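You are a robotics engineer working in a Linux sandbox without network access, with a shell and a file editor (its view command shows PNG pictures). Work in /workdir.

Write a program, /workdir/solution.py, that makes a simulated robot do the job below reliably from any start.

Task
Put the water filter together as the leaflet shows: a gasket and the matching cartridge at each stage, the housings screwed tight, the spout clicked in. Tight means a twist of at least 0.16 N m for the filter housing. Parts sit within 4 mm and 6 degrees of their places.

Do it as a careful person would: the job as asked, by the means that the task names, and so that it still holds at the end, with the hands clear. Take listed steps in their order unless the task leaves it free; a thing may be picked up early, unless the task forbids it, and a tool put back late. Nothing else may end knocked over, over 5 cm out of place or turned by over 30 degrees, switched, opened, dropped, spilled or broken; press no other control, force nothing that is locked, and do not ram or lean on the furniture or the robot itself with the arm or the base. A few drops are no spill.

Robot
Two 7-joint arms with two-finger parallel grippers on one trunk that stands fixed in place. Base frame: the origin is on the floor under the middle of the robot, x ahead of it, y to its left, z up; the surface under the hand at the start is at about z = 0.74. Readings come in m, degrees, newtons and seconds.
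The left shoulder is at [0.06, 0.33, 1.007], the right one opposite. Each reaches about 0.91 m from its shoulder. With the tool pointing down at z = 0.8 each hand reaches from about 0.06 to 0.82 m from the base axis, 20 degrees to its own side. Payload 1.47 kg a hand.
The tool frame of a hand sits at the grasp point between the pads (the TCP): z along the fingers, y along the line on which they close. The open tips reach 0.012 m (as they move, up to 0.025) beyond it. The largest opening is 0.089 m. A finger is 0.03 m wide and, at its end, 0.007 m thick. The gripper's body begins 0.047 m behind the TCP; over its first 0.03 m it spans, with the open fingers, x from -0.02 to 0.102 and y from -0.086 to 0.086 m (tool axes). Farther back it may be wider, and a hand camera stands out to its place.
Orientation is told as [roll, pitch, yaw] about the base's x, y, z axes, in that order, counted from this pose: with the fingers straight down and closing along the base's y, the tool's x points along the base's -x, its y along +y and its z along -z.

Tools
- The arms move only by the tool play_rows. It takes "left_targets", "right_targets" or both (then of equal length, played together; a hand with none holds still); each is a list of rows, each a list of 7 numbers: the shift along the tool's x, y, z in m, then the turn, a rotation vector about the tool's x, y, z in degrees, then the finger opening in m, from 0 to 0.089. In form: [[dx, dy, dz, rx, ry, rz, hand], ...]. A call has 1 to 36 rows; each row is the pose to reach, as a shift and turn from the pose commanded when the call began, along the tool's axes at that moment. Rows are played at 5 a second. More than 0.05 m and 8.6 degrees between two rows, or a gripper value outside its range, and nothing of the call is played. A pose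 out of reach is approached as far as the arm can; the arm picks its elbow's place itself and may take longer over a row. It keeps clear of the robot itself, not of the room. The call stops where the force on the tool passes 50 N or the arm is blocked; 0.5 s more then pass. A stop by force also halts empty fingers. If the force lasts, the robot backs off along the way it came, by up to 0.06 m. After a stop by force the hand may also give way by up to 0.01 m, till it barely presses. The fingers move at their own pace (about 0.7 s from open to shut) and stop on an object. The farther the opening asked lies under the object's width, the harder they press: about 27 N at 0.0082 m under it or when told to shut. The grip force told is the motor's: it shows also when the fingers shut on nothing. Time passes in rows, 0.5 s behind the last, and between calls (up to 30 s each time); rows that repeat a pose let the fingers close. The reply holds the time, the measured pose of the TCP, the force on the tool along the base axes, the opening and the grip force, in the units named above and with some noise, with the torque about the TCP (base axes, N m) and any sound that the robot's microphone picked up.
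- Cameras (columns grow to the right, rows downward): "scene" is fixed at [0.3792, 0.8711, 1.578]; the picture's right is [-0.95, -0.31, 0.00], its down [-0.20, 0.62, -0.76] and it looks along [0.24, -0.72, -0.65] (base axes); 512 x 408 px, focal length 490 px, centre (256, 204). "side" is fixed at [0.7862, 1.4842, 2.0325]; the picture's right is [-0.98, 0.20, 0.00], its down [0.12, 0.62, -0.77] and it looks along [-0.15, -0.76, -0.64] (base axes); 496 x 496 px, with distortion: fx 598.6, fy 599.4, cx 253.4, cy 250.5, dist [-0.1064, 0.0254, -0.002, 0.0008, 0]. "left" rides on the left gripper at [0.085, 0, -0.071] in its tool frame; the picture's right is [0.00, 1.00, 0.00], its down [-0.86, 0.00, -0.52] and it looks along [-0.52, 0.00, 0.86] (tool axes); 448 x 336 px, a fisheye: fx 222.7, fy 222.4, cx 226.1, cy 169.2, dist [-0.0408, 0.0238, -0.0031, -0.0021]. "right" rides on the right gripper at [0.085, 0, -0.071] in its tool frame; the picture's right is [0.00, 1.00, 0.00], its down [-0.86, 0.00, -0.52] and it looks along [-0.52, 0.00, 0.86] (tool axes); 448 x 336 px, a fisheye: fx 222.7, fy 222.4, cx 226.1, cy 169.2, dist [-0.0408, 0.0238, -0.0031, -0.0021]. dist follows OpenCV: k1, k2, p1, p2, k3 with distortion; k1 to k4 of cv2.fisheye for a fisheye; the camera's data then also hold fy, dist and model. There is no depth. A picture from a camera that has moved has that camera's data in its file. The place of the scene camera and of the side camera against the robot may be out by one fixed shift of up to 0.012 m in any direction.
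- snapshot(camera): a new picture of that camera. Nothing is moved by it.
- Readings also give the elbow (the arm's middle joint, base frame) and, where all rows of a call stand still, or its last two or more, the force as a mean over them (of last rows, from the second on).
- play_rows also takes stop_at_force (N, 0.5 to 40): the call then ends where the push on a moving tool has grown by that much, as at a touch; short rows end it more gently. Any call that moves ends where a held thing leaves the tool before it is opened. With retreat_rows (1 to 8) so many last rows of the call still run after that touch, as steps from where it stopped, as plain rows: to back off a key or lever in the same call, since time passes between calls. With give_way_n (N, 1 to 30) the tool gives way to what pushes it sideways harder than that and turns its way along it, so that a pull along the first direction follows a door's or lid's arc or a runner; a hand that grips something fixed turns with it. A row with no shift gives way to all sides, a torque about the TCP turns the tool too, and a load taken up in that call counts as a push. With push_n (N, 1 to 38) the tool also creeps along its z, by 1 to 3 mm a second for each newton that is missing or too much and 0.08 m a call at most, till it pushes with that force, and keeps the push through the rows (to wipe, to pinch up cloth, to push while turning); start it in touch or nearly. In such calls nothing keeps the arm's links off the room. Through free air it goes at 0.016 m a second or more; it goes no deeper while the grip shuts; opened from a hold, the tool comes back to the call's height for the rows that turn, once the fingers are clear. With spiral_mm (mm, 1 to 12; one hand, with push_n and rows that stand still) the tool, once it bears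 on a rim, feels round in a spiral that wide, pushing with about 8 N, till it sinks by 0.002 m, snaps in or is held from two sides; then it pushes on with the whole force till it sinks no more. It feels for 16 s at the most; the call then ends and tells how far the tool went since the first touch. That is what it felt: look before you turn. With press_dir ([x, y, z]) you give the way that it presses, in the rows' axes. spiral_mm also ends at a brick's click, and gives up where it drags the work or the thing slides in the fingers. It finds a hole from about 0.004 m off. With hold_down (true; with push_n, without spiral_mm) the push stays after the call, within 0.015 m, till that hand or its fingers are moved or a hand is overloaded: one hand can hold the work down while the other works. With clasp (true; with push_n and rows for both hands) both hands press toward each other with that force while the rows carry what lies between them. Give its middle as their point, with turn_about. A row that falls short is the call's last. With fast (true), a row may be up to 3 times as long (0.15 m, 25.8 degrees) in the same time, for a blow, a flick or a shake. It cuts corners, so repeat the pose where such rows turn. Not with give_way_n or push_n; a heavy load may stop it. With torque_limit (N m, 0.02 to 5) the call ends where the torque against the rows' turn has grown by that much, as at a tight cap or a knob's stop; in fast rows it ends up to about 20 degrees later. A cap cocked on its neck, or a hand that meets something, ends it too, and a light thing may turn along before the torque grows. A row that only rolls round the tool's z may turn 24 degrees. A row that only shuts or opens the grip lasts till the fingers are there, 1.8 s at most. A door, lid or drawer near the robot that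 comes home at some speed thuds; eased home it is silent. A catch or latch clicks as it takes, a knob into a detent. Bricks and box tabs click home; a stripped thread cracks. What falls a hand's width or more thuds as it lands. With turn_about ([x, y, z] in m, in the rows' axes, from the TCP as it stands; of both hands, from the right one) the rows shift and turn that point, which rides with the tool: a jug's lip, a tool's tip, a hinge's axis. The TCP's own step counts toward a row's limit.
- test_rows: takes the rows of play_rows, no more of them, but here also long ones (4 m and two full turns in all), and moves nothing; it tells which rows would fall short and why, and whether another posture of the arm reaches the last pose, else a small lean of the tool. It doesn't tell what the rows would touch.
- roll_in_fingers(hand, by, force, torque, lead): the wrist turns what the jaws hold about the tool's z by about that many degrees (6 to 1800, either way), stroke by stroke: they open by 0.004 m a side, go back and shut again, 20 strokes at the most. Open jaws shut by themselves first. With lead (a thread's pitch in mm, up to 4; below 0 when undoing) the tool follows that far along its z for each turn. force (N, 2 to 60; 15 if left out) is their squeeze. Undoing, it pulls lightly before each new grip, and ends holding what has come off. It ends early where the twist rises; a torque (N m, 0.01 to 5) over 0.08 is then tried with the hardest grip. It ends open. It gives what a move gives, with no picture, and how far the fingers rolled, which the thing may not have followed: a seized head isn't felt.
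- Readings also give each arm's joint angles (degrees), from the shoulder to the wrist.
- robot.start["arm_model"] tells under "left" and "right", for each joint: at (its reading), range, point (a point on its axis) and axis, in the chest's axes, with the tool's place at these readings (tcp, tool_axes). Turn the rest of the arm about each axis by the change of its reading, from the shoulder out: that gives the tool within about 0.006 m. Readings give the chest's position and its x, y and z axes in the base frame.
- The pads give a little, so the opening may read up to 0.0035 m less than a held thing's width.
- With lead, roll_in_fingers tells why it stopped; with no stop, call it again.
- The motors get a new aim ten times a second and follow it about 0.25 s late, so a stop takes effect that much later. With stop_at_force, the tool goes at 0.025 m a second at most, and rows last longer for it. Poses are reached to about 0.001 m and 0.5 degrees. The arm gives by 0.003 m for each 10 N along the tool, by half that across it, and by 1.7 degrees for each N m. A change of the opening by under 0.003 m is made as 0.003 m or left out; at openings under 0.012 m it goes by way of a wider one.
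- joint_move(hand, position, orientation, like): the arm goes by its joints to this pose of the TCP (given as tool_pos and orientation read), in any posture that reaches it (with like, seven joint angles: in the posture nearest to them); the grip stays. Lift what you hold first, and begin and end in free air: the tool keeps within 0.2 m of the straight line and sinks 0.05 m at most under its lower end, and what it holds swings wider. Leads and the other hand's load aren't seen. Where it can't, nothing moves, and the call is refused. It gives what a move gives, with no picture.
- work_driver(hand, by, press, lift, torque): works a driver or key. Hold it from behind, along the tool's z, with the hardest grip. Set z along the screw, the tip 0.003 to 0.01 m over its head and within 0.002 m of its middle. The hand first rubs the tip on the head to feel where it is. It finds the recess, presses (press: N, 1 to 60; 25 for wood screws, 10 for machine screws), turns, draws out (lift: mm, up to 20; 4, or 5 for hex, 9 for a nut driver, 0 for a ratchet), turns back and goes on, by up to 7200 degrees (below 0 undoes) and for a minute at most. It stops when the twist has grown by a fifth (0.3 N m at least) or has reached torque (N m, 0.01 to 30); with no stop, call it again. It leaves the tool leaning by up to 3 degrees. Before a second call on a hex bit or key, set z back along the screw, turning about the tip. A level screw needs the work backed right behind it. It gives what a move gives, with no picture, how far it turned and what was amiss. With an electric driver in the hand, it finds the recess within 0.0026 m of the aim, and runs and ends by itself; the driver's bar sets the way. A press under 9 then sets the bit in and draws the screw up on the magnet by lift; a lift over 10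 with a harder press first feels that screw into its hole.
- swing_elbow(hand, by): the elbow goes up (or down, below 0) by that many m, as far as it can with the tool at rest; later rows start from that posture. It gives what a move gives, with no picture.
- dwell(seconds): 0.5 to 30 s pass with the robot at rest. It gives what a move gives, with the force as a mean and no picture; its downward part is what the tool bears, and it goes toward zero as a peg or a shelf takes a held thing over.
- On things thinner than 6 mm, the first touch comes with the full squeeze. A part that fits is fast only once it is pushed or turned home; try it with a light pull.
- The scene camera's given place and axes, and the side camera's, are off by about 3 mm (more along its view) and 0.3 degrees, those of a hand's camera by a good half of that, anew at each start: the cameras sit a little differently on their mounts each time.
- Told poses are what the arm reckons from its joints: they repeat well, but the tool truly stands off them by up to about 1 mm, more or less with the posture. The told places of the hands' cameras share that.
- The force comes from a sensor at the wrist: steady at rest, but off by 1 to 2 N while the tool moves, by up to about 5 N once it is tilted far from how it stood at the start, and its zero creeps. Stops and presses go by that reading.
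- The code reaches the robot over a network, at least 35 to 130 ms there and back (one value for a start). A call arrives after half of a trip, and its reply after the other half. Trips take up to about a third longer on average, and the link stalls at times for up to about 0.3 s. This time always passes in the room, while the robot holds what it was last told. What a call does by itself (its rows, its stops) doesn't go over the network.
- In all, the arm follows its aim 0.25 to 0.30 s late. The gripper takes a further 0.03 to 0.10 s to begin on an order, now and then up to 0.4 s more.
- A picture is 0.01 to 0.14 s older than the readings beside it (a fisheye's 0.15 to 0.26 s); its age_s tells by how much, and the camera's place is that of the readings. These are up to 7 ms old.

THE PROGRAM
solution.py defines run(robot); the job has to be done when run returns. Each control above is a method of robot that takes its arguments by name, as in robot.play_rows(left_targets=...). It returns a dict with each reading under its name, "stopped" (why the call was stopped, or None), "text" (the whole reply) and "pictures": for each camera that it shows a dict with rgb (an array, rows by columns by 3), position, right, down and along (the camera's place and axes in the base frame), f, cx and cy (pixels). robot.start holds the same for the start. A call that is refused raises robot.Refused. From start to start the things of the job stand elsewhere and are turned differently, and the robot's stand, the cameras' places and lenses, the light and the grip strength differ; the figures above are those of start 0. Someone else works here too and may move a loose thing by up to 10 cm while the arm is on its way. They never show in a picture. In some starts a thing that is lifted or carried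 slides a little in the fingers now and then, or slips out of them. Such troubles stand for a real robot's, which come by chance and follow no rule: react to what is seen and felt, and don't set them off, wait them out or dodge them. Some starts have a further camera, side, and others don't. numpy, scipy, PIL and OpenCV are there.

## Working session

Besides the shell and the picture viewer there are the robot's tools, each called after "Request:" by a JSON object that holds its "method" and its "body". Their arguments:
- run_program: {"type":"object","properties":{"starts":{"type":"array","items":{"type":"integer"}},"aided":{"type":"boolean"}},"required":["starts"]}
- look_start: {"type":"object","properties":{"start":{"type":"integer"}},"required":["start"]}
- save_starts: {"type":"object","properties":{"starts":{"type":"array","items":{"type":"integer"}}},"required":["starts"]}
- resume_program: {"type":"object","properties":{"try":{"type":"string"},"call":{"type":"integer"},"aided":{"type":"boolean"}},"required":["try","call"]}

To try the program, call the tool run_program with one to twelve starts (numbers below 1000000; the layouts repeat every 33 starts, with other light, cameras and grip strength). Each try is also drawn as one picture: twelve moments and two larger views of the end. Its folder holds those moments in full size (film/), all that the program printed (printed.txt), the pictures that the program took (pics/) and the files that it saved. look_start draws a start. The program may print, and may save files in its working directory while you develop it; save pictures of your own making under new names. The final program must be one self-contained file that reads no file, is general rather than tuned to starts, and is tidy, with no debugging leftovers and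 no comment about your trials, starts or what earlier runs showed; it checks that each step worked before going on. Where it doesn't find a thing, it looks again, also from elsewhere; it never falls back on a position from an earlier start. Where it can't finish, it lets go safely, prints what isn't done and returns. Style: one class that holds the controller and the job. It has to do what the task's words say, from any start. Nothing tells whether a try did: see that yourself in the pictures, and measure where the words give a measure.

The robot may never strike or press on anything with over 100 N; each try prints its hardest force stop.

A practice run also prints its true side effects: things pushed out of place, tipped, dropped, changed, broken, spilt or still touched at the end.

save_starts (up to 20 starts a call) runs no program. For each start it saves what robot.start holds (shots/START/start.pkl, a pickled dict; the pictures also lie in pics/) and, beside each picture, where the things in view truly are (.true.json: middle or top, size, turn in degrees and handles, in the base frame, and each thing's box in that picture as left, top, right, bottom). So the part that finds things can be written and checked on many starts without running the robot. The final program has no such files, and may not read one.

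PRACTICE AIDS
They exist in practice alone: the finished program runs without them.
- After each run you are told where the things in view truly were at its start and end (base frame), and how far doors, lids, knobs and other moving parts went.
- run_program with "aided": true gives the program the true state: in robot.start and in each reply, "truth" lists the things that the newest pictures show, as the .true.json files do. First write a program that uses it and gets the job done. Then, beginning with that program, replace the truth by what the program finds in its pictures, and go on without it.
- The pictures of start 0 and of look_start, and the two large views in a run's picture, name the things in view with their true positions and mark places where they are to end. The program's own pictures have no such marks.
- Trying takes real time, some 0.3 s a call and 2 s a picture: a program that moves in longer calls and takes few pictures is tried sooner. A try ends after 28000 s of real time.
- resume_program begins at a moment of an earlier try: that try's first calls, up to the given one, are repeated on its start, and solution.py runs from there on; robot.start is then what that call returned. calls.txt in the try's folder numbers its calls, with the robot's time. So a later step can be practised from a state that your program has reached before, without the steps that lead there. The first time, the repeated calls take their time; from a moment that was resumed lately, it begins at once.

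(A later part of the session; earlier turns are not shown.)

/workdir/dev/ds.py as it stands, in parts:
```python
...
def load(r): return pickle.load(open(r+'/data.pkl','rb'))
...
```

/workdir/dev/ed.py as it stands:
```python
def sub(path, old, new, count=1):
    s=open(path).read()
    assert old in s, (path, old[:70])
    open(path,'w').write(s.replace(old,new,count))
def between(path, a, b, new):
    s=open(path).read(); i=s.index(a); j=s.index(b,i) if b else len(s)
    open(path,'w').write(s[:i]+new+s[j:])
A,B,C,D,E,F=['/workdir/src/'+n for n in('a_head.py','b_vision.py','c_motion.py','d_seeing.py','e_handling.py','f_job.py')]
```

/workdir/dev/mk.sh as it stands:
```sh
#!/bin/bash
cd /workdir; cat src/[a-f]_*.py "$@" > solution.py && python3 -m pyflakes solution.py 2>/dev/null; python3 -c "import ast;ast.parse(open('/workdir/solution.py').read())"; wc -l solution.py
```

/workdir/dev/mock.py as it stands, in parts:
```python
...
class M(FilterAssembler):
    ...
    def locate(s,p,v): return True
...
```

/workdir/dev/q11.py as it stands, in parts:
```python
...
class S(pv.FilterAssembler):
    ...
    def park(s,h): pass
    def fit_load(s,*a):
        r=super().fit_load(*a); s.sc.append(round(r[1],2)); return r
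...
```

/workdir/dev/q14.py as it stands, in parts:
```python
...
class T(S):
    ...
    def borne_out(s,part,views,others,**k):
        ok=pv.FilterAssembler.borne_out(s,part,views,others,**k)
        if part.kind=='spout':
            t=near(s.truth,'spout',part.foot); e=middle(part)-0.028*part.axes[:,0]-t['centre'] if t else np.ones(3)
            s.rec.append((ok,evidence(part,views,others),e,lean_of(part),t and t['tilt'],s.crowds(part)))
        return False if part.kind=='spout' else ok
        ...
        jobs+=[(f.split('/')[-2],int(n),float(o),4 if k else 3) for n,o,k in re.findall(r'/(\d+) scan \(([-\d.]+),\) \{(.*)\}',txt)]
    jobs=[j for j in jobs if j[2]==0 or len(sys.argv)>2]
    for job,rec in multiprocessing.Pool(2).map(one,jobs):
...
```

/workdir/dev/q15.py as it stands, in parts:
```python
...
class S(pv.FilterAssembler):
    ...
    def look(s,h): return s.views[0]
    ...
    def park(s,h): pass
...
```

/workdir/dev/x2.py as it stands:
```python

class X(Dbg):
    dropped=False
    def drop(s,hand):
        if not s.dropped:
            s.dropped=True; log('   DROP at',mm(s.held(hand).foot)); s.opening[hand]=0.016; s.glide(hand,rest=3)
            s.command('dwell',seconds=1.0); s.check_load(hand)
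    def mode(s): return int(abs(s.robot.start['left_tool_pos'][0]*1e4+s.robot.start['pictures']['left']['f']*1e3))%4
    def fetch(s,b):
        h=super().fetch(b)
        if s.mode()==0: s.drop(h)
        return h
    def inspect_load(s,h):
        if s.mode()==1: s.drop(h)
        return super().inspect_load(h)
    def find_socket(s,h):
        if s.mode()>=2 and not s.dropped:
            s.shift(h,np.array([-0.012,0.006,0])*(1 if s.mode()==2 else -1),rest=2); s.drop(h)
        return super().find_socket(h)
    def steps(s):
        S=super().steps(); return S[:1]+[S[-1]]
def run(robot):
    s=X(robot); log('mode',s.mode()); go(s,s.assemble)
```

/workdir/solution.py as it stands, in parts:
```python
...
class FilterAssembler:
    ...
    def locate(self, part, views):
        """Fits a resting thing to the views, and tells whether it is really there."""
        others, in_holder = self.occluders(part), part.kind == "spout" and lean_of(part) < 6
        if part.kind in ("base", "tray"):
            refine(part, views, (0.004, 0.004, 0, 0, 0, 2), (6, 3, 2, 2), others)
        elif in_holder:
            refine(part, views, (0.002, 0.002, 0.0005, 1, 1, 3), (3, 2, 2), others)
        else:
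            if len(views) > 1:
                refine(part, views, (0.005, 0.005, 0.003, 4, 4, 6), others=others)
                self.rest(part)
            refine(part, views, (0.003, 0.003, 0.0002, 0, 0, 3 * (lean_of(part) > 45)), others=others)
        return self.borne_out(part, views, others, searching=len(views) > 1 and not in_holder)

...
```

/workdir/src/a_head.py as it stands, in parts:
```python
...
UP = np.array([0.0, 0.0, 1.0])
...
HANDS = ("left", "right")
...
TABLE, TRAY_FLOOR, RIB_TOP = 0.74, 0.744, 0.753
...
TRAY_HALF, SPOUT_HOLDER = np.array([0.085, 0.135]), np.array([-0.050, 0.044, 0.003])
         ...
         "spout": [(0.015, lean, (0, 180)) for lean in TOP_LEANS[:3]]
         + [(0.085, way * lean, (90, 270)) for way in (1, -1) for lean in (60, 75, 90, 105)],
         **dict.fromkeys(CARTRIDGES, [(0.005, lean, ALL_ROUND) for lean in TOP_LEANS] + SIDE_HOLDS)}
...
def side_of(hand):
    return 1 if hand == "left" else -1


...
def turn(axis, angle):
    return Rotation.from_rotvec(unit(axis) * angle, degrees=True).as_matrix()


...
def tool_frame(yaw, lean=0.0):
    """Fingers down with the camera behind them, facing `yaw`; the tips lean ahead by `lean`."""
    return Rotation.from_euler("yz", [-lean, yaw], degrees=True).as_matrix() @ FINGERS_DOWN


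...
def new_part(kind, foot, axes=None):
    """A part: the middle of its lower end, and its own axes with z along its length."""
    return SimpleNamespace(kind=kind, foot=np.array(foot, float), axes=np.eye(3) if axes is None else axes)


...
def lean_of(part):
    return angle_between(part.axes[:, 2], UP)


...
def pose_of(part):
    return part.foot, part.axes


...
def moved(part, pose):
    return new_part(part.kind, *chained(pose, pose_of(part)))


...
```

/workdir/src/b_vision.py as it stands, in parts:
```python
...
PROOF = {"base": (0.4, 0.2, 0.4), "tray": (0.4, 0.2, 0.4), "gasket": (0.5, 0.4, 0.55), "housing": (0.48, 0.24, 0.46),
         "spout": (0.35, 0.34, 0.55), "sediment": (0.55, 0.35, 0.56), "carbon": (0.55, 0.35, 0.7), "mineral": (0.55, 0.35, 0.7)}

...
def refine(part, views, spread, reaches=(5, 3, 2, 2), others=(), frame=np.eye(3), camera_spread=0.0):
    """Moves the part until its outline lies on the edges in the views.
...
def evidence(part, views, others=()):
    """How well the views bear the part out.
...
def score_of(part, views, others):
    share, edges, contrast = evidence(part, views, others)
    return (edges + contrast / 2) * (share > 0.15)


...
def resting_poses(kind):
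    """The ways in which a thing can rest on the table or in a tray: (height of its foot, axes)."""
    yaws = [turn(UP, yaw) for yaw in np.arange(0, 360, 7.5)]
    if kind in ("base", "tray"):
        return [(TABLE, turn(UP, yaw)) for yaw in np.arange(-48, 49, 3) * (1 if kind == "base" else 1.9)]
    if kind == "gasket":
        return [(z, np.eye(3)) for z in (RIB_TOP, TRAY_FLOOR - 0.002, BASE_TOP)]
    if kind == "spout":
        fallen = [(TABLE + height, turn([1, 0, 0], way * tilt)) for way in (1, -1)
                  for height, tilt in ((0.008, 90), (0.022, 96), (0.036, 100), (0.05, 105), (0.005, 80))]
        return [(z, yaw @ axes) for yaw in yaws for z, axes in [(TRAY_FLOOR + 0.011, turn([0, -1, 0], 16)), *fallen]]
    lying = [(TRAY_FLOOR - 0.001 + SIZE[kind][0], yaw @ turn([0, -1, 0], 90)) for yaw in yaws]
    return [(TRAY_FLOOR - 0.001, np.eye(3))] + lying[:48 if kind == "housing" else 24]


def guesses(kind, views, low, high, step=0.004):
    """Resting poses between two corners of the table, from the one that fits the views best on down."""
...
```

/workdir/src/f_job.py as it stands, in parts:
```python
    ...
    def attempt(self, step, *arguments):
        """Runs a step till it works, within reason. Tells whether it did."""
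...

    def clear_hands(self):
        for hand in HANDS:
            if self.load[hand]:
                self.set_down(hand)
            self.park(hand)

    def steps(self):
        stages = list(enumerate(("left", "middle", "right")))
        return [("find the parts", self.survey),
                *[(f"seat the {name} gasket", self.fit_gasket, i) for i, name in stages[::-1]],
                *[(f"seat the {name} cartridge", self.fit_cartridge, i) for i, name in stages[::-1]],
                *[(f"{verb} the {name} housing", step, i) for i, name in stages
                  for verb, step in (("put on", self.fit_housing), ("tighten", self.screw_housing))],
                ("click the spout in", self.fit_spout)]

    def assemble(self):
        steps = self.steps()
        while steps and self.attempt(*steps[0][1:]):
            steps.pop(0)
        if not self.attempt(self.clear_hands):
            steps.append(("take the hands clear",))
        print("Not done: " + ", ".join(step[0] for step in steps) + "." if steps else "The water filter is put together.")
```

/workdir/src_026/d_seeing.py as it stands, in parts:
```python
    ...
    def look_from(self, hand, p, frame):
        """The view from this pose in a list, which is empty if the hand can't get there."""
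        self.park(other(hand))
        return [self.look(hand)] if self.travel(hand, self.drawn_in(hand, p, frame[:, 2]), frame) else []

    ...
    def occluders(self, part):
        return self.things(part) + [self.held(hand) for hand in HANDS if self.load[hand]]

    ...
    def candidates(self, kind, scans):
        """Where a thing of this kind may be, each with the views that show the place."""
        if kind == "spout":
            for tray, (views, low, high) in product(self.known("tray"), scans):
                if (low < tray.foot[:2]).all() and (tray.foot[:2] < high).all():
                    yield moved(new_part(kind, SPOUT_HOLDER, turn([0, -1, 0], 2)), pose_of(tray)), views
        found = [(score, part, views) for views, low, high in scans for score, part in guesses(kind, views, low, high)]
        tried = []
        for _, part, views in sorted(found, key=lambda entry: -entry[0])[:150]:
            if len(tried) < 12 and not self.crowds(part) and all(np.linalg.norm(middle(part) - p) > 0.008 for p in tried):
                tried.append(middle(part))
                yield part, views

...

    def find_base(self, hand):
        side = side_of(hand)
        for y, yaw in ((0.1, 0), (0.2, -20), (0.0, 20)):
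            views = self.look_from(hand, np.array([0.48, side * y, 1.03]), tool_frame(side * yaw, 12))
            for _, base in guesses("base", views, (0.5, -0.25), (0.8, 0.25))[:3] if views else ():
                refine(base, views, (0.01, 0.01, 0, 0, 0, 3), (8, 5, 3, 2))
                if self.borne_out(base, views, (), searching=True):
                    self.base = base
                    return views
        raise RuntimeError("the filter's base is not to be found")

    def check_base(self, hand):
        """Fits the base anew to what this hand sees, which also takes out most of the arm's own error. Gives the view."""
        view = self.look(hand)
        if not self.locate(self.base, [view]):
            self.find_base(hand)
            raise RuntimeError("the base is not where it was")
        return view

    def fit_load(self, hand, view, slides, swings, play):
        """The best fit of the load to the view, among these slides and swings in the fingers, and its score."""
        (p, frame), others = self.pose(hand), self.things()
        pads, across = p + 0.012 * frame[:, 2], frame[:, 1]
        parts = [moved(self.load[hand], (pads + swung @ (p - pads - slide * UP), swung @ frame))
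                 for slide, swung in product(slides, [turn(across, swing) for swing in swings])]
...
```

```bash
cd /workdir/dev; python3 - <<'EOF'
from ed import *
between(D,"    def find_base(self, hand):","    def fit_load(",'''    def find_base(self, hand):
        side = side_of(hand)
        for y, yaw in ((0.1, 0), (0.2, -20), (0.0, 20)):
            views = self.look_from(hand, np.array([0.48, side * y, 1.03]), tool_frame(side * yaw, 12))
            bases = [new_part("base", *pose_of(self.base))] if self.base else []
            bases += [base for _, base in guesses("base", views, (0.5, -0.25), (0.8, 0.25))[:5]] if views else []
            others = self.occluders(self.base)
            for base in bases:
                refine(base, views, (0.01, 0.01, 0, 0, 0, 3), (8, 5, 3, 2), others)
            bases = [base for base in bases if self.borne_out(base, views, others, searching=True)]
            if bases:
                self.base = max(bases, key=lambda base: score_of(base, views, others))
                return views
        raise RuntimeError("the filter's base is not to be found")

    def check_base(self, hand):
        """Fits the base anew to what this hand sees of it, which also takes out most of the arm's own error."""
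        views = [self.look(hand)]
        if evidence(self.base, views, self.occluders(self.base))[0] > 0.2 and not self.locate(self.base, views):
            self.find_base(hand)
            raise RuntimeError("the base is not where it was")
        return views

''')
sub(B,'"spout": (0.35, 0.34, 0.55)','"spout": (0.22, 0.45, 0.55)')
between(B,'''    if kind == "spout":
        fallen''','''    lying = [''','''    if kind == "spout":
        on_its_side = [(height, turn([way, 0, 0], tilt)) for way in (1, -1)
                       for height, tilt in ((0.008, 90), (0.022, 96), (0.036, 100), (0.05, 105), (0.005, 80))]
        on_its_nozzle = [(height, turn([0, -1, 0], tilt)) for height, tilt in ((0.054, 86), (0.038, 79))]
        return [(TABLE + height, yaw @ axes) for yaw in yaws for height, axes in on_its_side + on_its_nozzle]
''')
sub(A,'(0.085, way * lean, (90, 270))','(0.085, way * lean, (0, 90, 180, 270))')
sub(D,'''                    yield moved(new_part(kind, SPOUT_HOLDER, turn([0, -1, 0], 2)), pose_of(tray)), views
''','''                    for rise, lean in ((0, 2), (0.012, 16)):
                        leaning = new_part(kind, SPOUT_HOLDER + rise * UP, turn([0, -1, 0], lean))
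                        yield moved(leaning, pose_of(tray)), views
''')
sub(D,'part.kind == "spout" and lean_of(part) < 6','part.kind == "spout" and lean_of(part) < 25')
between(F,"    def clear_hands(self):","    def steps(",'''    def clear_hands(self, put_away):
        for hand in HANDS:
            if self.load[hand]:
                put_away(hand)
            self.park(hand)

''')
sub(F,"if not self.attempt(self.clear_hands):","if not any(self.attempt(self.clear_hands, put_away) for put_away in (self.set_down, self.lay_down)):")
EOF
grep -h -A3 -B1 "tilt 1[5-9]\.[0-9]/1[5-9]" ../runs/02[789]*/log.txt | cut -c1-170 | head -30; for s in 10 41 83; do echo == $s; sed -n '/DROP/,$p' ../runs/029_start$s/log.txt | grep -E "spout|lower|DROP" | cut -c1-150; done
```

```text
     v25 spout NO 3 ev 0.99 0.30 0.12 sc 0.36 [670.2 -283.5 836.4] err [15.4 1.4 -6.6] tilt 2.1/16 yaw -6.0/-8.0
     v25 spout NO 3 ev 0.99 0.51 0.28 sc 0.65 [572.2 -572.3 844.6] err [-56.5 -316.8 -6.1] tilt 18.4/16 yaw 86.4/-8.0
     v25 spout NO 3 ev 0.99 0.31 0.27 sc 0.45 [488.9 -565.2 746.1] err [-138.5 -311.2 -94.4] tilt 90.5/16 yaw 89.3/-8.0
     v25 spout NO 3 ev 0.99 0.26 0.26 sc 0.39 [533.1 -562.2 750.2] err [-95.7 -252.3 -92.4] tilt 95.4/16 yaw -86.2/-8.0
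     v25 spout OK 3 ev 0.99 0.58 0.43 sc 0.79 [652.5 -286.2 849.8] err [-1.1 -0.0 0.2] tilt 15.8/16 yaw -9.0/-8.0
     v26 spout OK 1 ev 0.99 0.56 0.47 sc 0.79 [654.2 -287.2 849.8] err [0.6 -1.0 0.2] tilt 15.8/16 yaw -9.0/-8.0
     v27 spout OK 1 ev 0.99 0.59 0.49 sc 0.83 [654.8 -286.8 849.8] err [1.2 -0.6 0.2] tilt 15.8/16 yaw -9.0/-8.0
   160/105 grip right spout lean 15 twist 165 gap 0.0089 28.1 miss [-0.4 0.2 0.1] Fz 0.1
     v28 base OK 1 ev 0.91 0.98 0.98 sc 1.46 [643.6 -11.9 740.0] err [-1.4 0.1 0.0] tilt 0.0/0 yaw 0.3/0.0
       fit_load v30 1 1 score 0.74 err [1.0 -0.3 -0.1] tilt 0.4/0 yaw -0.1/-1.0
== 10
   DROP at [674.1 -284.1 803.0]
!! Trouble: the spout slipped out of the fingers.
     v22 spout NO 2 ev 0.96 0.31 0.07 sc 0.34 [645.0 -146.2 873.5] err [-10.0 135.7 31.8] tilt 0.9/16 yaw 0.1/-8.0
     v25 spout NO 3 ev 0.99 0.30 0.12 sc 0.36 [670.2 -283.5 836.4] err [15.4 1.4 -6.6] tilt 2.1/16 yaw -6.0/-8.0
     v25 spout NO 3 ev 0.99 0.51 0.28 sc 0.65 [572.2 -572.3 844.6] err [-56.5 -316.8 -6.1] tilt 18.4/16 yaw 86.4/-8.0
     v25 spout NO 3 ev 0.99 0.31 0.27 sc 0.45 [488.9 -565.2 746.1] err [-138.5 -311.2 -94.4] tilt 90.5/16 yaw 89.3/-8.0
     v25 spout NO 3 ev 0.99 0.26 0.26 sc 0.39 [533.1 -562.2 750.2] err [-95.7 -252.3 -92.4] tilt 95.4/16 yaw -86.2/-8.0
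     v25 spout OK 3 ev 0.99 0.58 0.43 sc 0.79 [652.5 -286.2 849.8] err [-1.1 -0.0 0.2] tilt 15.8/16 yaw -9.0/-8.0
     v26 spout OK 1 ev 0.99 0.56 0.47 sc 0.79 [654.2 -287.2 849.8] err [0.6 -1.0 0.2] tilt 15.8/16 yaw -9.0/-8.0
     v27 spout OK 1 ev 0.99 0.59 0.49 sc 0.83 [654.8 -286.8 849.8] err [1.2 -0.6 0.2] tilt 15.8/16 yaw -9.0/-8.0
   160/105 grip right spout lean 15 twist 165 gap 0.0089 28.1 miss [-0.4 0.2 0.1] Fz 0.1
   191/126 lower to [775.0] got [644.6 -151.9 791.2] F [0.1, -0.1, 0.6] gap 0.0089 27.7 lean 0 twist 162
   200/132 lower to [781.0] got [644.4 -146.3 780.9] F [1.1, 0.4, -0.9] gap 0.0089 28.3 lean 0 twist 161
   201/133 lower to [769.0] got [644.4 -146.3 774.5] F [0.2, 0.2, 0.6] gap 0.0089 27.8 lean 0 twist 161
     v31 spout OK 1 ev 0.94 0.72 0.46 sc 0.95 [643.9 -145.4 867.0] err [-1.0 0.2 0.1] tilt 0.2/0 yaw 0.9/0.0
== 41
   DROP at [667.7 -197.3 802.7]
!! Trouble: the spout slipped out of the fingers.
     v22 spout NO 2 ev 0.97 0.30 0.09 sc 0.35 [645.8 -44.8 874.5] err [16.8 124.1 121.2] tilt 1.4/96 yaw 0.3/252.0
     v25 spout NO 3 ev 0.99 0.32 0.00 sc 0.32 [663.4 -196.8 836.4] err [34.5 -25.6 81.3] tilt 2.3/96 yaw -4.5/252.0
     v25 spout NO 3 ev 0.99 0.27 0.72 sc 0.63 [608.3 -141.9 753.6] err [-0.6 0.3 0.1] tilt 94.4/96 yaw 73.5/252.0
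     v25 spout NO 3 ev 0.99 0.28 0.70 sc 0.64 [607.2 -141.7 758.0] err [-1.9 0.5 4.7] tilt 98.7/96 yaw 73.2/252.0
     v25 spout OK 3 ev 0.99 0.37 0.68 sc 0.71 [608.8 -141.9 757.2] err [-0.0 0.3 2.1] tilt 90.0/96 yaw 73.7/252.0
     v26 spout OK 1 ev 0.99 0.35 0.65 sc 0.67 [607.0 -140.0 757.2] err [-2.5 2.4 2.1] tilt 90.0/96 yaw 72.3/252.0
     v27 spout OK 1 ev 0.97 0.38 0.68 sc 0.72 [606.2 -139.7 757.2] err [-3.0 2.6 2.1] tilt 90.0/96 yaw 72.9/252.0
   135/104 grip right spout lean 30 twist 317 gap 0.0088 22.1 miss [-0.2 0.4 -0.2] Fz 0.1
   173/125 lower to [775.0] got [649.2 -51.4 787.4] F [1.0, -4.6, -2.7] gap 0.0088 21.6 lean 64 twist 183
   181/131 lower to [781.0] got [644.4 -45.0 780.9] F [1.3, -4.5, -3.8] gap 0.0088 21.6 lean 64 twist 182
   182/132 lower to [769.0] got [643.8 -45.0 774.3] F [1.3, -4.8, -2.8] gap 0.0092 21.5 lean 64 twist 182
     v31 spout OK 1 ev 0.95 0.58 0.36 sc 0.76 [643.6 -45.2 867.8] err [2.3 -1.5 -0.1] tilt 0.7/2 yaw -61.6/-58.0
     v32 spout OK 1 ev 0.95 0.47 0.54 sc 0.74 [644.1 -45.6 867.8] err [1.9 -2.5 -0.1] tilt 0.8/2 yaw -59.5/-58.0
   204/148 grip right spout lean 0 twist 93 gap 0.0088 22.5 miss [-0.1 0.1 0.2] Fz 0.1
   232/168 lower to [775.0] got [645.1 -51.7 788.9] F [-0.2, 0.3, 0.1] gap 0.0088 22.1 lean 2 twist 154
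   240/174 lower to [781.0] got [645.8 -45.9 780.7] F [0.2, 0.6, -0.6] gap 0.0088 22.4 lean 1 twist 154
   242/175 lower to [769.0] got [646.2 -45.6 774.3] F [0.1, 0.1, 0.2] gap 0.0088 22.2 lean 1 twist 153
     v36 spout OK 1 ev 0.94 0.71 0.56 sc 0.99 [644.7 -44.6 867.0] err [0.7 0.5 0.2] tilt 0.3/0 yaw -0.1/0.0
== 83
   DROP at [673.3 -401.8 803.7]
!! Trouble: the spout slipped out of the fingers.
     v22 spout NO 2 ev 0.94 0.29 -0.05 sc 0.27 [645.8 -245.5 866.1] err [-9.2 69.5 113.9] tilt 1.7/95 yaw -0.1/38.0
     v25 spout NO 3 ev 0.99 0.33 0.03 sc 0.35 [670.2 -402.2 836.4] err [15.4 -83.8 82.2] tilt 2.4/95 yaw -7.0/38.0
     v25 spout OK 3 ev 0.98 0.47 0.78 sc 0.86 [620.8 -341.7 754.5] err [0.8 0.4 1.5] tilt 95.6/95 yaw -104.5/38.0
     v26 spout OK 1 ev 0.91 0.50 0.79 sc 0.89 [623.6 -340.4 754.5] err [3.1 1.9 1.5] tilt 95.6/95 yaw -103.5/38.0
     v27 spout OK 1 ev 0.80 0.33 0.82 sc 0.74 [622.2 -340.9 754.5] err [2.0 1.3 1.5] tilt 95.6/95 yaw -104.0/38.0
   162/109 grip right spout lean 35 twist 165 gap 0.0088 27.3 miss [-0.3 -0.2 0.5] Fz 0.1
   195/129 lower to [775.0] got [645.2 -238.3 790.4] F [-0.2, 0.2, -0.1] gap 0.0088 27.9 lean 59 twist 5
   203/135 lower to [781.0] got [645.6 -244.3 780.8] F [-0.1, -0.1, -0.7] gap 0.0088 28.0 lean 59 twist 5
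   205/136 lower to [769.0] got [645.7 -244.4 774.4] F [0.0, -0.3, 0.0] gap 0.0088 28.3 lean 59 twist 5
     v31 spout OK 1 ev 0.95 0.56 0.30 sc 0.71 [644.9 -245.9 867.9] err [-2.3 3.2 -0.2] tilt 0.9/2 yaw 106.2/109.0
     v32 spout OK 1 ev 0.95 0.65 0.41 sc 0.85 [643.2 -245.9 867.9] err [-2.4 3.7 -0.4] tilt 1.2/2 yaw 109.5/109.0
   228/153 grip right spout lean 1 twist 102 gap 0.0091 28.0 miss [0.3 -0.5 -0.2] Fz 0.2
   261/173 lower to [775.0] got [645.3 -236.8 795.0] F [-0.1, -0.1, 0.2] gap 0.0088 28.0 lean 1 twist -9
   269/179 lower to [781.0] got [646.0 -244.7 788.6] F [0.5, 0.1, -0.1] gap 0.0088 27.5 lean 1 twist -8
   276/185 lower to [781.0] got [646.5 -244.8 788.5] F [0.0, 0.0, 0.3] gap 0.0088 28.2 lean 1 twist -8
   284/191 lower to [781.0] got [643.9 -244.0 780.6] F [0.7, 0.7, -1.4] gap 0.0088 28.2 lean 1 twist -8
   286/192 lower to [769.0] got [644.1 -244.1 774.1] F [0.5, 0.4, 0.4] gap 0.0088 27.5 lean 0 twist -8
     v36 spout OK 1 ev 0.94 0.62 0.39 sc 0.81 [644.6 -244.3 867.0] err [0.6 0.6 0.0] tilt 0.2/0 yaw 0.2/0.0
```

```bash
cd /workdir/dev; python3 - <<'EOF'
from ed import *
sub(D,'''                    for rise, lean in ((0, 2), (0.012, 16)):
                        leaning = new_part(kind, SPOUT_HOLDER + rise * UP, turn([0, -1, 0], lean))
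                        yield moved(leaning, pose_of(tray)), views
''','''                    for foot, lean in ((SPOUT_HOLDER, 2), (SPOUT_HOLDER + [0.004, 0, 0.016], 16)):
                        yield moved(new_part(kind, foot, turn([0, -1, 0], lean)), pose_of(tray)), views
''')
sub(D,"        elif in_holder:\n","        elif in_holder and lean_of(part) < 6:\n")
s=open('q14.py').read()
s=s.replace("if j[2]==0 or len(sys.argv)>2]","if j[1]<135]")
open('q14.py','w').write(s)
EOF
time python3 q14.py '02[789]*'
```

```text
('027_start0', 86, 0.0, 3, 6) TRUE - | FALSE - | first None
('027_start10', 85, -0.35, 3, 6) TRUE OK 0.50 0.26 [0.4 2.4 3.3] tilt 17/17 | FALSE no 0.38 0.27 [-49.6 -274.2 -70.4] tilt 84/17 | first [0.4 2.4 3.3]
('027_start17', 100, 0.0, 3, 5) TRUE OK 0.39 0.66 [-0.1 0.2 1.9] tilt 103/105 | FALSE no 0.23 0.35 [-11.4 68.4 -8.2] tilt 100/105 | first [-0.1 0.2 1.9]
('027_start17', 110, -0.35, 3, 6) TRUE - | FALSE no 0.37 0.21 [46.0 -449.6 5.6] tilt 83/105 | first None
('027_start6', 101, 0.0, 3, 5) TRUE OK 0.38 0.51 [0.4 -1.8 2.2] tilt 106/105 | FALSE no 0.45 0.43 [60.6 160.0 -2.6] tilt 81/105 crowded | first [0.4 -1.8 2.2]
('027_start6', 111, -0.35, 3, 7) TRUE - | FALSE no 0.46 0.17 [32.3 -453.2 6.6] tilt 82/105 | first None
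('027_start8', 84, -0.35, 3, 7) TRUE OK 0.62 0.73 [-0.7 -0.1 0.3] tilt 95/96 | FALSE no 0.44 0.42 [-0.7 59.1 -1.2] tilt 98/96 | first [-0.9 -0.1 1.6]
('028_start10', 85, -0.35, 3, 6) TRUE OK 0.42 0.76 [2.0 -0.9 2.5] tilt 91/96 | FALSE OK 0.35 0.47 [-2.3 62.1 -5.9] tilt 93/96 | first [-0.2 0.0 1.3]
('028_start12', 83, -0.35, 3, 6) TRUE OK 0.61 0.65 [-0.3 0.2 -0.4] tilt 95/96 | FALSE OK 0.53 0.52 [13.2 -1.3 6.0] tilt 86/96 | first [-0.3 0.2 -0.4]
('028_start17', 97, 0.0, 3, 5) TRUE OK 0.52 0.72 [0.8 -0.2 2.8] tilt 103/104 | FALSE OK 0.39 0.58 [-3.4 -5.7 -10.4] tilt 91/104 crowded | first [0.8 -0.2 2.8]
('028_start6', 97, 0.0, 3, 5) TRUE OK 0.26 0.53 [-0.4 -2.7 1.3] tilt 105/105 | FALSE no 0.25 0.27 [-16.9 73.0 -8.5] tilt 101/105 | first [-0.4 -2.7 1.3]
('028_start6', 107, -0.35, 3, 6) TRUE - | FALSE no 0.49 0.17 [34.4 -452.1 6.0] tilt 80/105 | first None
('028_start6', 116, 0.35, 3, 6) TRUE - | FALSE no 0.21 0.36 [-12.3 610.3 -1.3] tilt 107/105 | first None
('028_start6', 129, 0.0, 4, 5) TRUE OK 0.46 0.59 [1.0 -0.2 2.8] tilt 105/105 | FALSE no 0.23 0.34 [2.9 -0.7 -7.7] tilt 97/105 crowded | first [1.0 -0.2 2.8]
('028_start8', 84, -0.35, 3, 6) TRUE OK 0.64 0.71 [-1.2 0.5 0.3] tilt 96/96 | FALSE OK 0.53 0.53 [-17.1 -53.1 0.3] tilt 97/96 | first [-1.2 0.5 0.3]
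('029_start10', 85, -0.35, 3, 6) TRUE OK 0.55 0.44 [-0.8 0.2 0.4] tilt 16/16 | FALSE no 0.38 0.28 [-49.6 -275.0 -70.0] tilt 82/16 | first [-0.8 0.2 0.4]
('029_start12', 83, -0.35, 3, 6) TRUE no 0.50 0.42 [-1.4 -1.4 0.6] tilt 93/95 | FALSE no 0.52 0.29 [-4.8 54.0 -3.3] tilt 93/95 | first None
('029_start12', 116, -0.35, 3, 7) TRUE no 0.45 0.37 [3.6 0.4 1.7] tilt 87/95 | FALSE no 0.49 0.27 [-2.3 53.0 -7.2] tilt 94/95 | first None
('029_start14', 98, 0.0, 3, 5) TRUE OK 0.48 0.76 [1.8 -0.2 6.4] tilt 96/92 | FALSE OK 0.39 0.76 [0.8 0.7 8.1] tilt 97/92 | first [1.1 -0.8 3.9]
('029_start140', 86, 0.0, 3, 5) TRUE no 0.65 0.41 [-0.9 -1.3 2.2] tilt 86/86 | FALSE - | first None
('029_start140', 97, -0.35, 3, 6) TRUE - | FALSE no 0.41 0.17 [15.2 -411.4 -1.7] tilt 86/86 | first None
('029_start140', 110, 0.35, 3, 6) TRUE - | FALSE no 0.29 0.34 [-33.5 652.6 -15.2] tilt 104/86 | first None
('029_start140', 121, 0.0, 4, 5) TRUE OK 0.59 0.50 [-2.0 -0.7 3.0] tilt 86/86 | FALSE no 0.42 0.42 [-32.3 -3.6 -2.4] tilt 80/86 | first [-2.0 -0.7 3.0]
('029_start140', 133, -0.35, 4, 6) TRUE - | FALSE no 0.46 0.20 [-112.6 -66.3 -13.9] tilt 78/86 | first None
('029_start17', 102, 0.0, 3, 4) TRUE OK 0.42 0.65 [0.3 -0.3 0.7] tilt 104/106 | FALSE - | first [0.3 -0.3 0.7]
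('029_start17', 112, -0.35, 3, 6) TRUE - | FALSE no 0.35 0.21 [37.0 -436.5 4.1] tilt 85/106 | first None
('029_start17', 121, 0.35, 3, 6) TRUE - | FALSE no 0.42 0.27 [163.7 332.1 -19.6] tilt 88/106 | first None
('029_start17', 134, 0.0, 4, 5) TRUE OK 0.48 0.66 [0.7 0.5 1.3] tilt 104/106 | FALSE no 0.34 0.42 [-30.7 10.6 -10.0] tilt 76/106 | first [0.7 0.5 1.3]
('029_start41', 82, -0.35, 3, 6) TRUE OK 0.30 0.71 [-1.3 0.5 3.3] tilt 97/96 | FALSE OK 0.30 0.58 [8.5 -2.5 5.2] tilt 88/96 | first [-0.6 0.3 -0.1]
('029_start45', 101, 0.0, 3, 5) TRUE OK 0.23 0.48 [0.4 -1.2 0.6] tilt 106/105 | FALSE no 0.31 0.34 [-11.5 63.0 -8.1] tilt 104/105 | first [0.4 -1.2 0.6]
('029_start45', 111, -0.35, 3, 5) TRUE - | FALSE no 0.34 0.15 [35.3 -403.3 0.4] tilt 82/105 | first None
('029_start45', 120, 0.35, 3, 5) TRUE - | FALSE no 0.45 0.23 [287.0 274.5 2.5] tilt 85/105 | first None
('029_start45', 133, 0.0, 4, 4) TRUE OK 0.29 0.55 [1.0 0.0 1.4] tilt 106/105 | FALSE no 0.26 0.36 [-10.0 62.3 -10.2] tilt 102/105 | first [1.0 0.0 1.4]
('029_start83', 86, -0.35, 3, 6) TRUE OK 0.46 0.78 [0.8 0.3 2.1] tilt 96/95 | FALSE no 0.44 0.42 [24.9 -6.4 3.0] tilt 84/95 crowded | first [0.8 0.3 1.5]
real	1m47.474s
user	3m11.491s
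sys	0m1.471s
```

```bash
cd /workdir/dev; python3 - <<'EOF'
from ed import *
sub(B,'"spout": (0.22, 0.45, 0.55)','"spout": (0.22, 0.38, 0.55)')
EOF
cd ..; dev/mk.sh dev/dbg3.py dev/x2.py; python3 dev/lint.py
```

```text
1594 solution.py
unused re
no such set() unused set()
long lines 19
```

Request:
{"method": "run_program", "body": {"starts": [17,14,45,140], "aided": true}}

```text
start 17: the program ran to its end; ended at 290 s after 198 calls; force stops 0; side effects: none; picture: runs/030_start17/film.png
truly, at the start (base frame, m): rubber gasket middle [0.663, 0.304, 0.755], turned -90.0 degrees; sediment cartridge middle [0.728, 0.213, 0.791], turned 10.0 degrees; rubber gasket middle [0.663, 0.216, 0.755], turned -90.0 degrees; carbon cartridge middle [0.747, 0.128, 0.791], turned -90.0 degrees; rubber gasket middle [0.663, 0.128, 0.755], turned -90.0 degrees; mineral cartridge middle [0.732, 0.274, 0.791], turned -4.0 degrees; filter housing middle [0.756, -0.365, 0.804], turned -95.0 degrees; filter housing middle [0.749, -0.453, 0.804], turned -95.0 degrees; filter housing middle [0.741, -0.541, 0.804], turned -95.0 degrees; gooseneck spout middle [0.643, -0.4, 0.837], turned -95.0 degrees; parts tray middle [0.705, 0.216, 0.746], turned -90.0 degrees; filter base middle [0.645, -0.112, 0.772], turned -90.0 degrees
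truly, at the end (base frame, m): rubber gasket middle [0.663, 0.304, 0.755], turned -90.0 degrees; sediment cartridge middle [0.728, 0.213, 0.791], turned 10.0 degrees; rubber gasket middle [0.663, 0.216, 0.755], turned -90.0 degrees; carbon cartridge middle [0.747, 0.128, 0.791], turned -90.0 degrees; rubber gasket middle [0.663, 0.128, 0.755], turned -90.0 degrees; mineral cartridge middle [0.732, 0.274, 0.791], turned -4.0 degrees; filter housing middle [0.756, -0.365, 0.804], turned -95.0 degrees; filter housing middle [0.749, -0.453, 0.804], turned -95.0 degrees; filter housing middle [0.741, -0.541, 0.804], turned -95.0 degrees; gooseneck spout middle [0.617, -0.246, 0.867], turned -90.0 degrees
Trouble: the spout slipped out of the fingers.
The water filter is put together.

start 14: the program ran to its end; ended at 325 s after 221 calls; force stops 0; side effects: none; picture: runs/030_start14/film.png
truly, at the start (base frame, m): rubber gasket middle [0.667, 0.399, 0.755], turned -90.0 degrees; sediment cartridge middle [0.735, 0.311, 0.791], turned -172.0 degrees; rubber gasket middle [0.667, 0.311, 0.755], turned -90.0 degrees; carbon cartridge middle [0.75, 0.222, 0.791], turned -90.0 degrees; rubber gasket middle [0.666, 0.223, 0.755], turned -90.0 degrees; mineral cartridge middle [0.751, 0.398, 0.791], turned -90.0 degrees; filter housing middle [0.747, -0.231, 0.804], turned -124.0 degrees; filter housing middle [0.756, -0.334, 0.804], turned -85.0 degrees; filter housing middle [0.764, -0.421, 0.804], turned -85.0 degrees; gooseneck spout middle [0.642, -0.3, 0.837], turned -85.0 degrees
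truly, at the end (base frame, m): rubber gasket middle [0.667, 0.399, 0.755], turned -90.0 degrees; sediment cartridge middle [0.735, 0.311, 0.791], turned -172.0 degrees; rubber gasket middle [0.667, 0.311, 0.755], turned -90.0 degrees; carbon cartridge middle [0.75, 0.222, 0.791], turned -90.0 degrees; rubber gasket middle [0.666, 0.223, 0.755], turned -90.0 degrees; mineral cartridge middle [0.751, 0.398, 0.791], turned -90.0 degrees; filter housing middle [0.747, -0.231, 0.804], turned -124.0 degrees; filter housing middle [0.755, -0.334, 0.804], turned -85.0 degrees; filter housing middle [0.764, -0.421, 0.804], turned -85.0 degrees; gooseneck spout middle [0.617, -0.146, 0.867], turned -89.0 degrees
Trouble: the spout slipped out of the fingers.
The water filter is put together.

start 45: the program ran to its end; ended at 318 s after 215 calls; force stops 0; side effects: none; picture: runs/030_start45/film.png
truly, at the start (base frame, m): rubber gasket middle [0.67, 0.37, 0.755], turned -92.0 degrees; sediment cartridge middle [0.732, 0.303, 0.791], turned 145.0 degrees; rubber gasket middle [0.667, 0.282, 0.755], turned -92.0 degrees; carbon cartridge middle [0.751, 0.214, 0.791], turned 136.0 degrees; rubber gasket middle [0.663, 0.195, 0.755], turned -92.0 degrees; mineral cartridge middle [0.764, 0.383, 0.791], turned -87.0 degrees; filter housing middle [0.745, -0.293, 0.804], turned -179.0 degrees; filter housing middle [0.735, -0.391, 0.804], turned -90.0 degrees; filter housing middle [0.735, -0.479, 0.804], turned -90.0 degrees; gooseneck spout middle [0.625, -0.347, 0.837], turned -90.0 degrees
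truly, at the end (base frame, m): rubber gasket middle [0.67, 0.37, 0.755], turned -92.0 degrees; sediment cartridge middle [0.732, 0.303, 0.791], turned 145.0 degrees; rubber gasket middle [0.667, 0.282, 0.755], turned -92.0 degrees; carbon cartridge middle [0.751, 0.214, 0.791], turned 136.0 degrees; rubber gasket middle [0.663, 0.195, 0.755], turned -92.0 degrees; mineral cartridge middle [0.764, 0.383, 0.791], turned -87.0 degrees; filter housing middle [0.745, -0.293, 0.804], turned -179.0 degrees; filter housing middle [0.735, -0.391, 0.804], turned -90.0 degrees; filter housing middle [0.735, -0.479, 0.804], turned -90.0 degrees; gooseneck spout middle [0.617, -0.196, 0.867], turned -89.0 degrees
Trouble: the spout slipped out of the fingers.
The water filter is put together.

start 140: the program ran to its end; ended at 166 s after 129 calls; force stops 0; side effects: none; picture: runs/030_start140/film.png
truly, at the start (base frame, m): rubber gasket middle [0.692, 0.516, 0.755], turned -99.0 degrees; sediment cartridge middle [0.755, 0.391, 0.791], turned -148.0 degrees; rubber gasket middle [0.678, 0.429, 0.755], turned -99.0 degrees; carbon cartridge middle [0.746, 0.328, 0.791], turned -99.0 degrees; rubber gasket middle [0.663, 0.342, 0.755], turned -99.0 degrees; mineral cartridge middle [0.775, 0.502, 0.791], turned -99.0 degrees; filter housing middle [0.75, -0.16, 0.804], turned -94.0 degrees; filter housing middle [0.744, -0.247, 0.804], turned -94.0 degrees; filter housing middle [0.737, -0.335, 0.804], turned -94.0 degrees; gooseneck spout middle [0.637, -0.196, 0.837], turned -94.0 degrees; filter base middle [0.645, 0.088, 0.772], turned -90.0 degrees; parts tray middle [0.714, -0.245, 0.759], turned -94.0 degrees
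truly, at the end (base frame, m): rubber gasket middle [0.692, 0.516, 0.755], turned -99.0 degrees; sediment cartridge middle [0.755, 0.391, 0.791], turned -148.0 degrees; rubber gasket middle [0.678, 0.429, 0.755], turned -99.0 degrees; carbon cartridge middle [0.746, 0.328, 0.791], turned -99.0 degrees; rubber gasket middle [0.663, 0.342, 0.755], turned -99.0 degrees; mineral cartridge middle [0.775, 0.502, 0.791], turned -99.0 degrees; filter housing middle [0.75, -0.16, 0.804], turned -94.0 degrees; filter housing middle [0.744, -0.248, 0.804], turned -94.0 degrees; filter housing middle [0.737, -0.335, 0.804], turned -94.0 degrees; gooseneck spout middle [0.617, -0.046, 0.867], turned -88.0 degrees
Trouble: the spout slipped out of the fingers.
Trouble: the spout is not seen to sit in its place.
The water filter is put together.
```

```bash
cd /workdir; cp -r src src_030; awk 'length>120 {print FILENAME": "FNR": "$0}' src/*.py
```

```text
src/b_vision.py: 51:           **dict.fromkeys(CARTRIDGES, np.vstack([drum_shape(0.0186, 0.001, 0.095), rim_shape(0.0187, 0.095, UP, near_side=True)]))}
src/b_vision.py: 61:          "spout": (0.22, 0.38, 0.55), "sediment": (0.55, 0.35, 0.56), "carbon": (0.55, 0.35, 0.7), "mineral": (0.55, 0.35, 0.7)}
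src/b_vision.py: 108:             "white": (1 - green) * ramp(rgb[..., 2], 85, 125) * ramp(abs(red - 0.11), 0.25, 0.15) * ramp(blue, -0.42, -0.3),
src/b_vision.py: 111:             "black": ramp(light, 110, 78) * ramp(red + blue, -0.22, -0.1) * ramp(red, 0.45, 0.3) * ramp(blue - red, 0.5, 0.3)}
src/b_vision.py: 133:     view = SimpleNamespace(hand=hand, pose=pose, rgb=rgb, maps=colour_maps(rgb), eye=np.array(picture["position"], float),
src/b_vision.py: 253:             inner, outer = (sample(view.maps[colour], project(view, points + depth * out)) for depth in (-0.0025, 0.005))
src/c_motion.py: 222:                     or self.crosswise(hand, places, fingers).max() > 0.9 or (self.clearance(poses, bulk) < needed).any():
src/c_motion.py: 274:         return PARKING[hand], tool_frame(bearing(PARKING[hand] - SHOULDER[hand]) + np.clip(self.twist_now(hand), 30, 330))
src/d_seeing.py: 94:             if len(tried) < 12 and not self.crowds(part) and all(np.linalg.norm(middle(part) - p) > 0.008 for p in tried):
src/d_seeing.py: 106:                     if kind == "housing" and lean_of(part) > 45 and ribbing(part, views, 0.009) > ribbing(part, views, 0.112):
src/d_seeing.py: 114:         return COUNT[kind] - sum(thing.kind == kind for thing in (*self.loose, *self.fitted, *self.load.values()) if thing)
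src/d_seeing.py: 210:         self.mounting[hand] += refine(self.base, views, (0.01, 0.01, 0.0007, 0.2, 0.2, 3), (8, 5, 3, 2, 2), camera_spread=1)
src/d_seeing.py: 221:                 light, blue = (sample(image, project(view, marks)).mean(1) for image in (view.rgb.max(-1), view.maps["blue"]))
src/e_handling.py: 58:                           and (not berth or self.placements(hand, new_part(part.kind, *inverse(grip)), berth, steepest))]
src/e_handling.py: 191:             elif any(self.travel(hand, p + 0.025 * UP, frame) for p, frame in self.placements(hand, load, stand, 115)[:3]):
src/f_job.py: 22:         return max(np.hypot(*off[:2]), abs(off[2])) < 0.004 and lean_of(part) < 6 and (part.kind != "spout" or "snap" in self.heard)
src/f_job.py: 33:             part = self.seen_at(kind, y, [view for yaw in (-30, 30) for view in self.look_at(self.nearer_hand(y), target, yaw, 0.25, 55)])
src/f_job.py: 63:         """Nudges the low side of a ring that hangs on its boss inwards, and presses it down. Gives the ring as it is then."""
src/f_job.py: 199:         print("Not done: " + ", ".join(step[0] for step in steps) + "." if steps else "The water filter is put together.")
```

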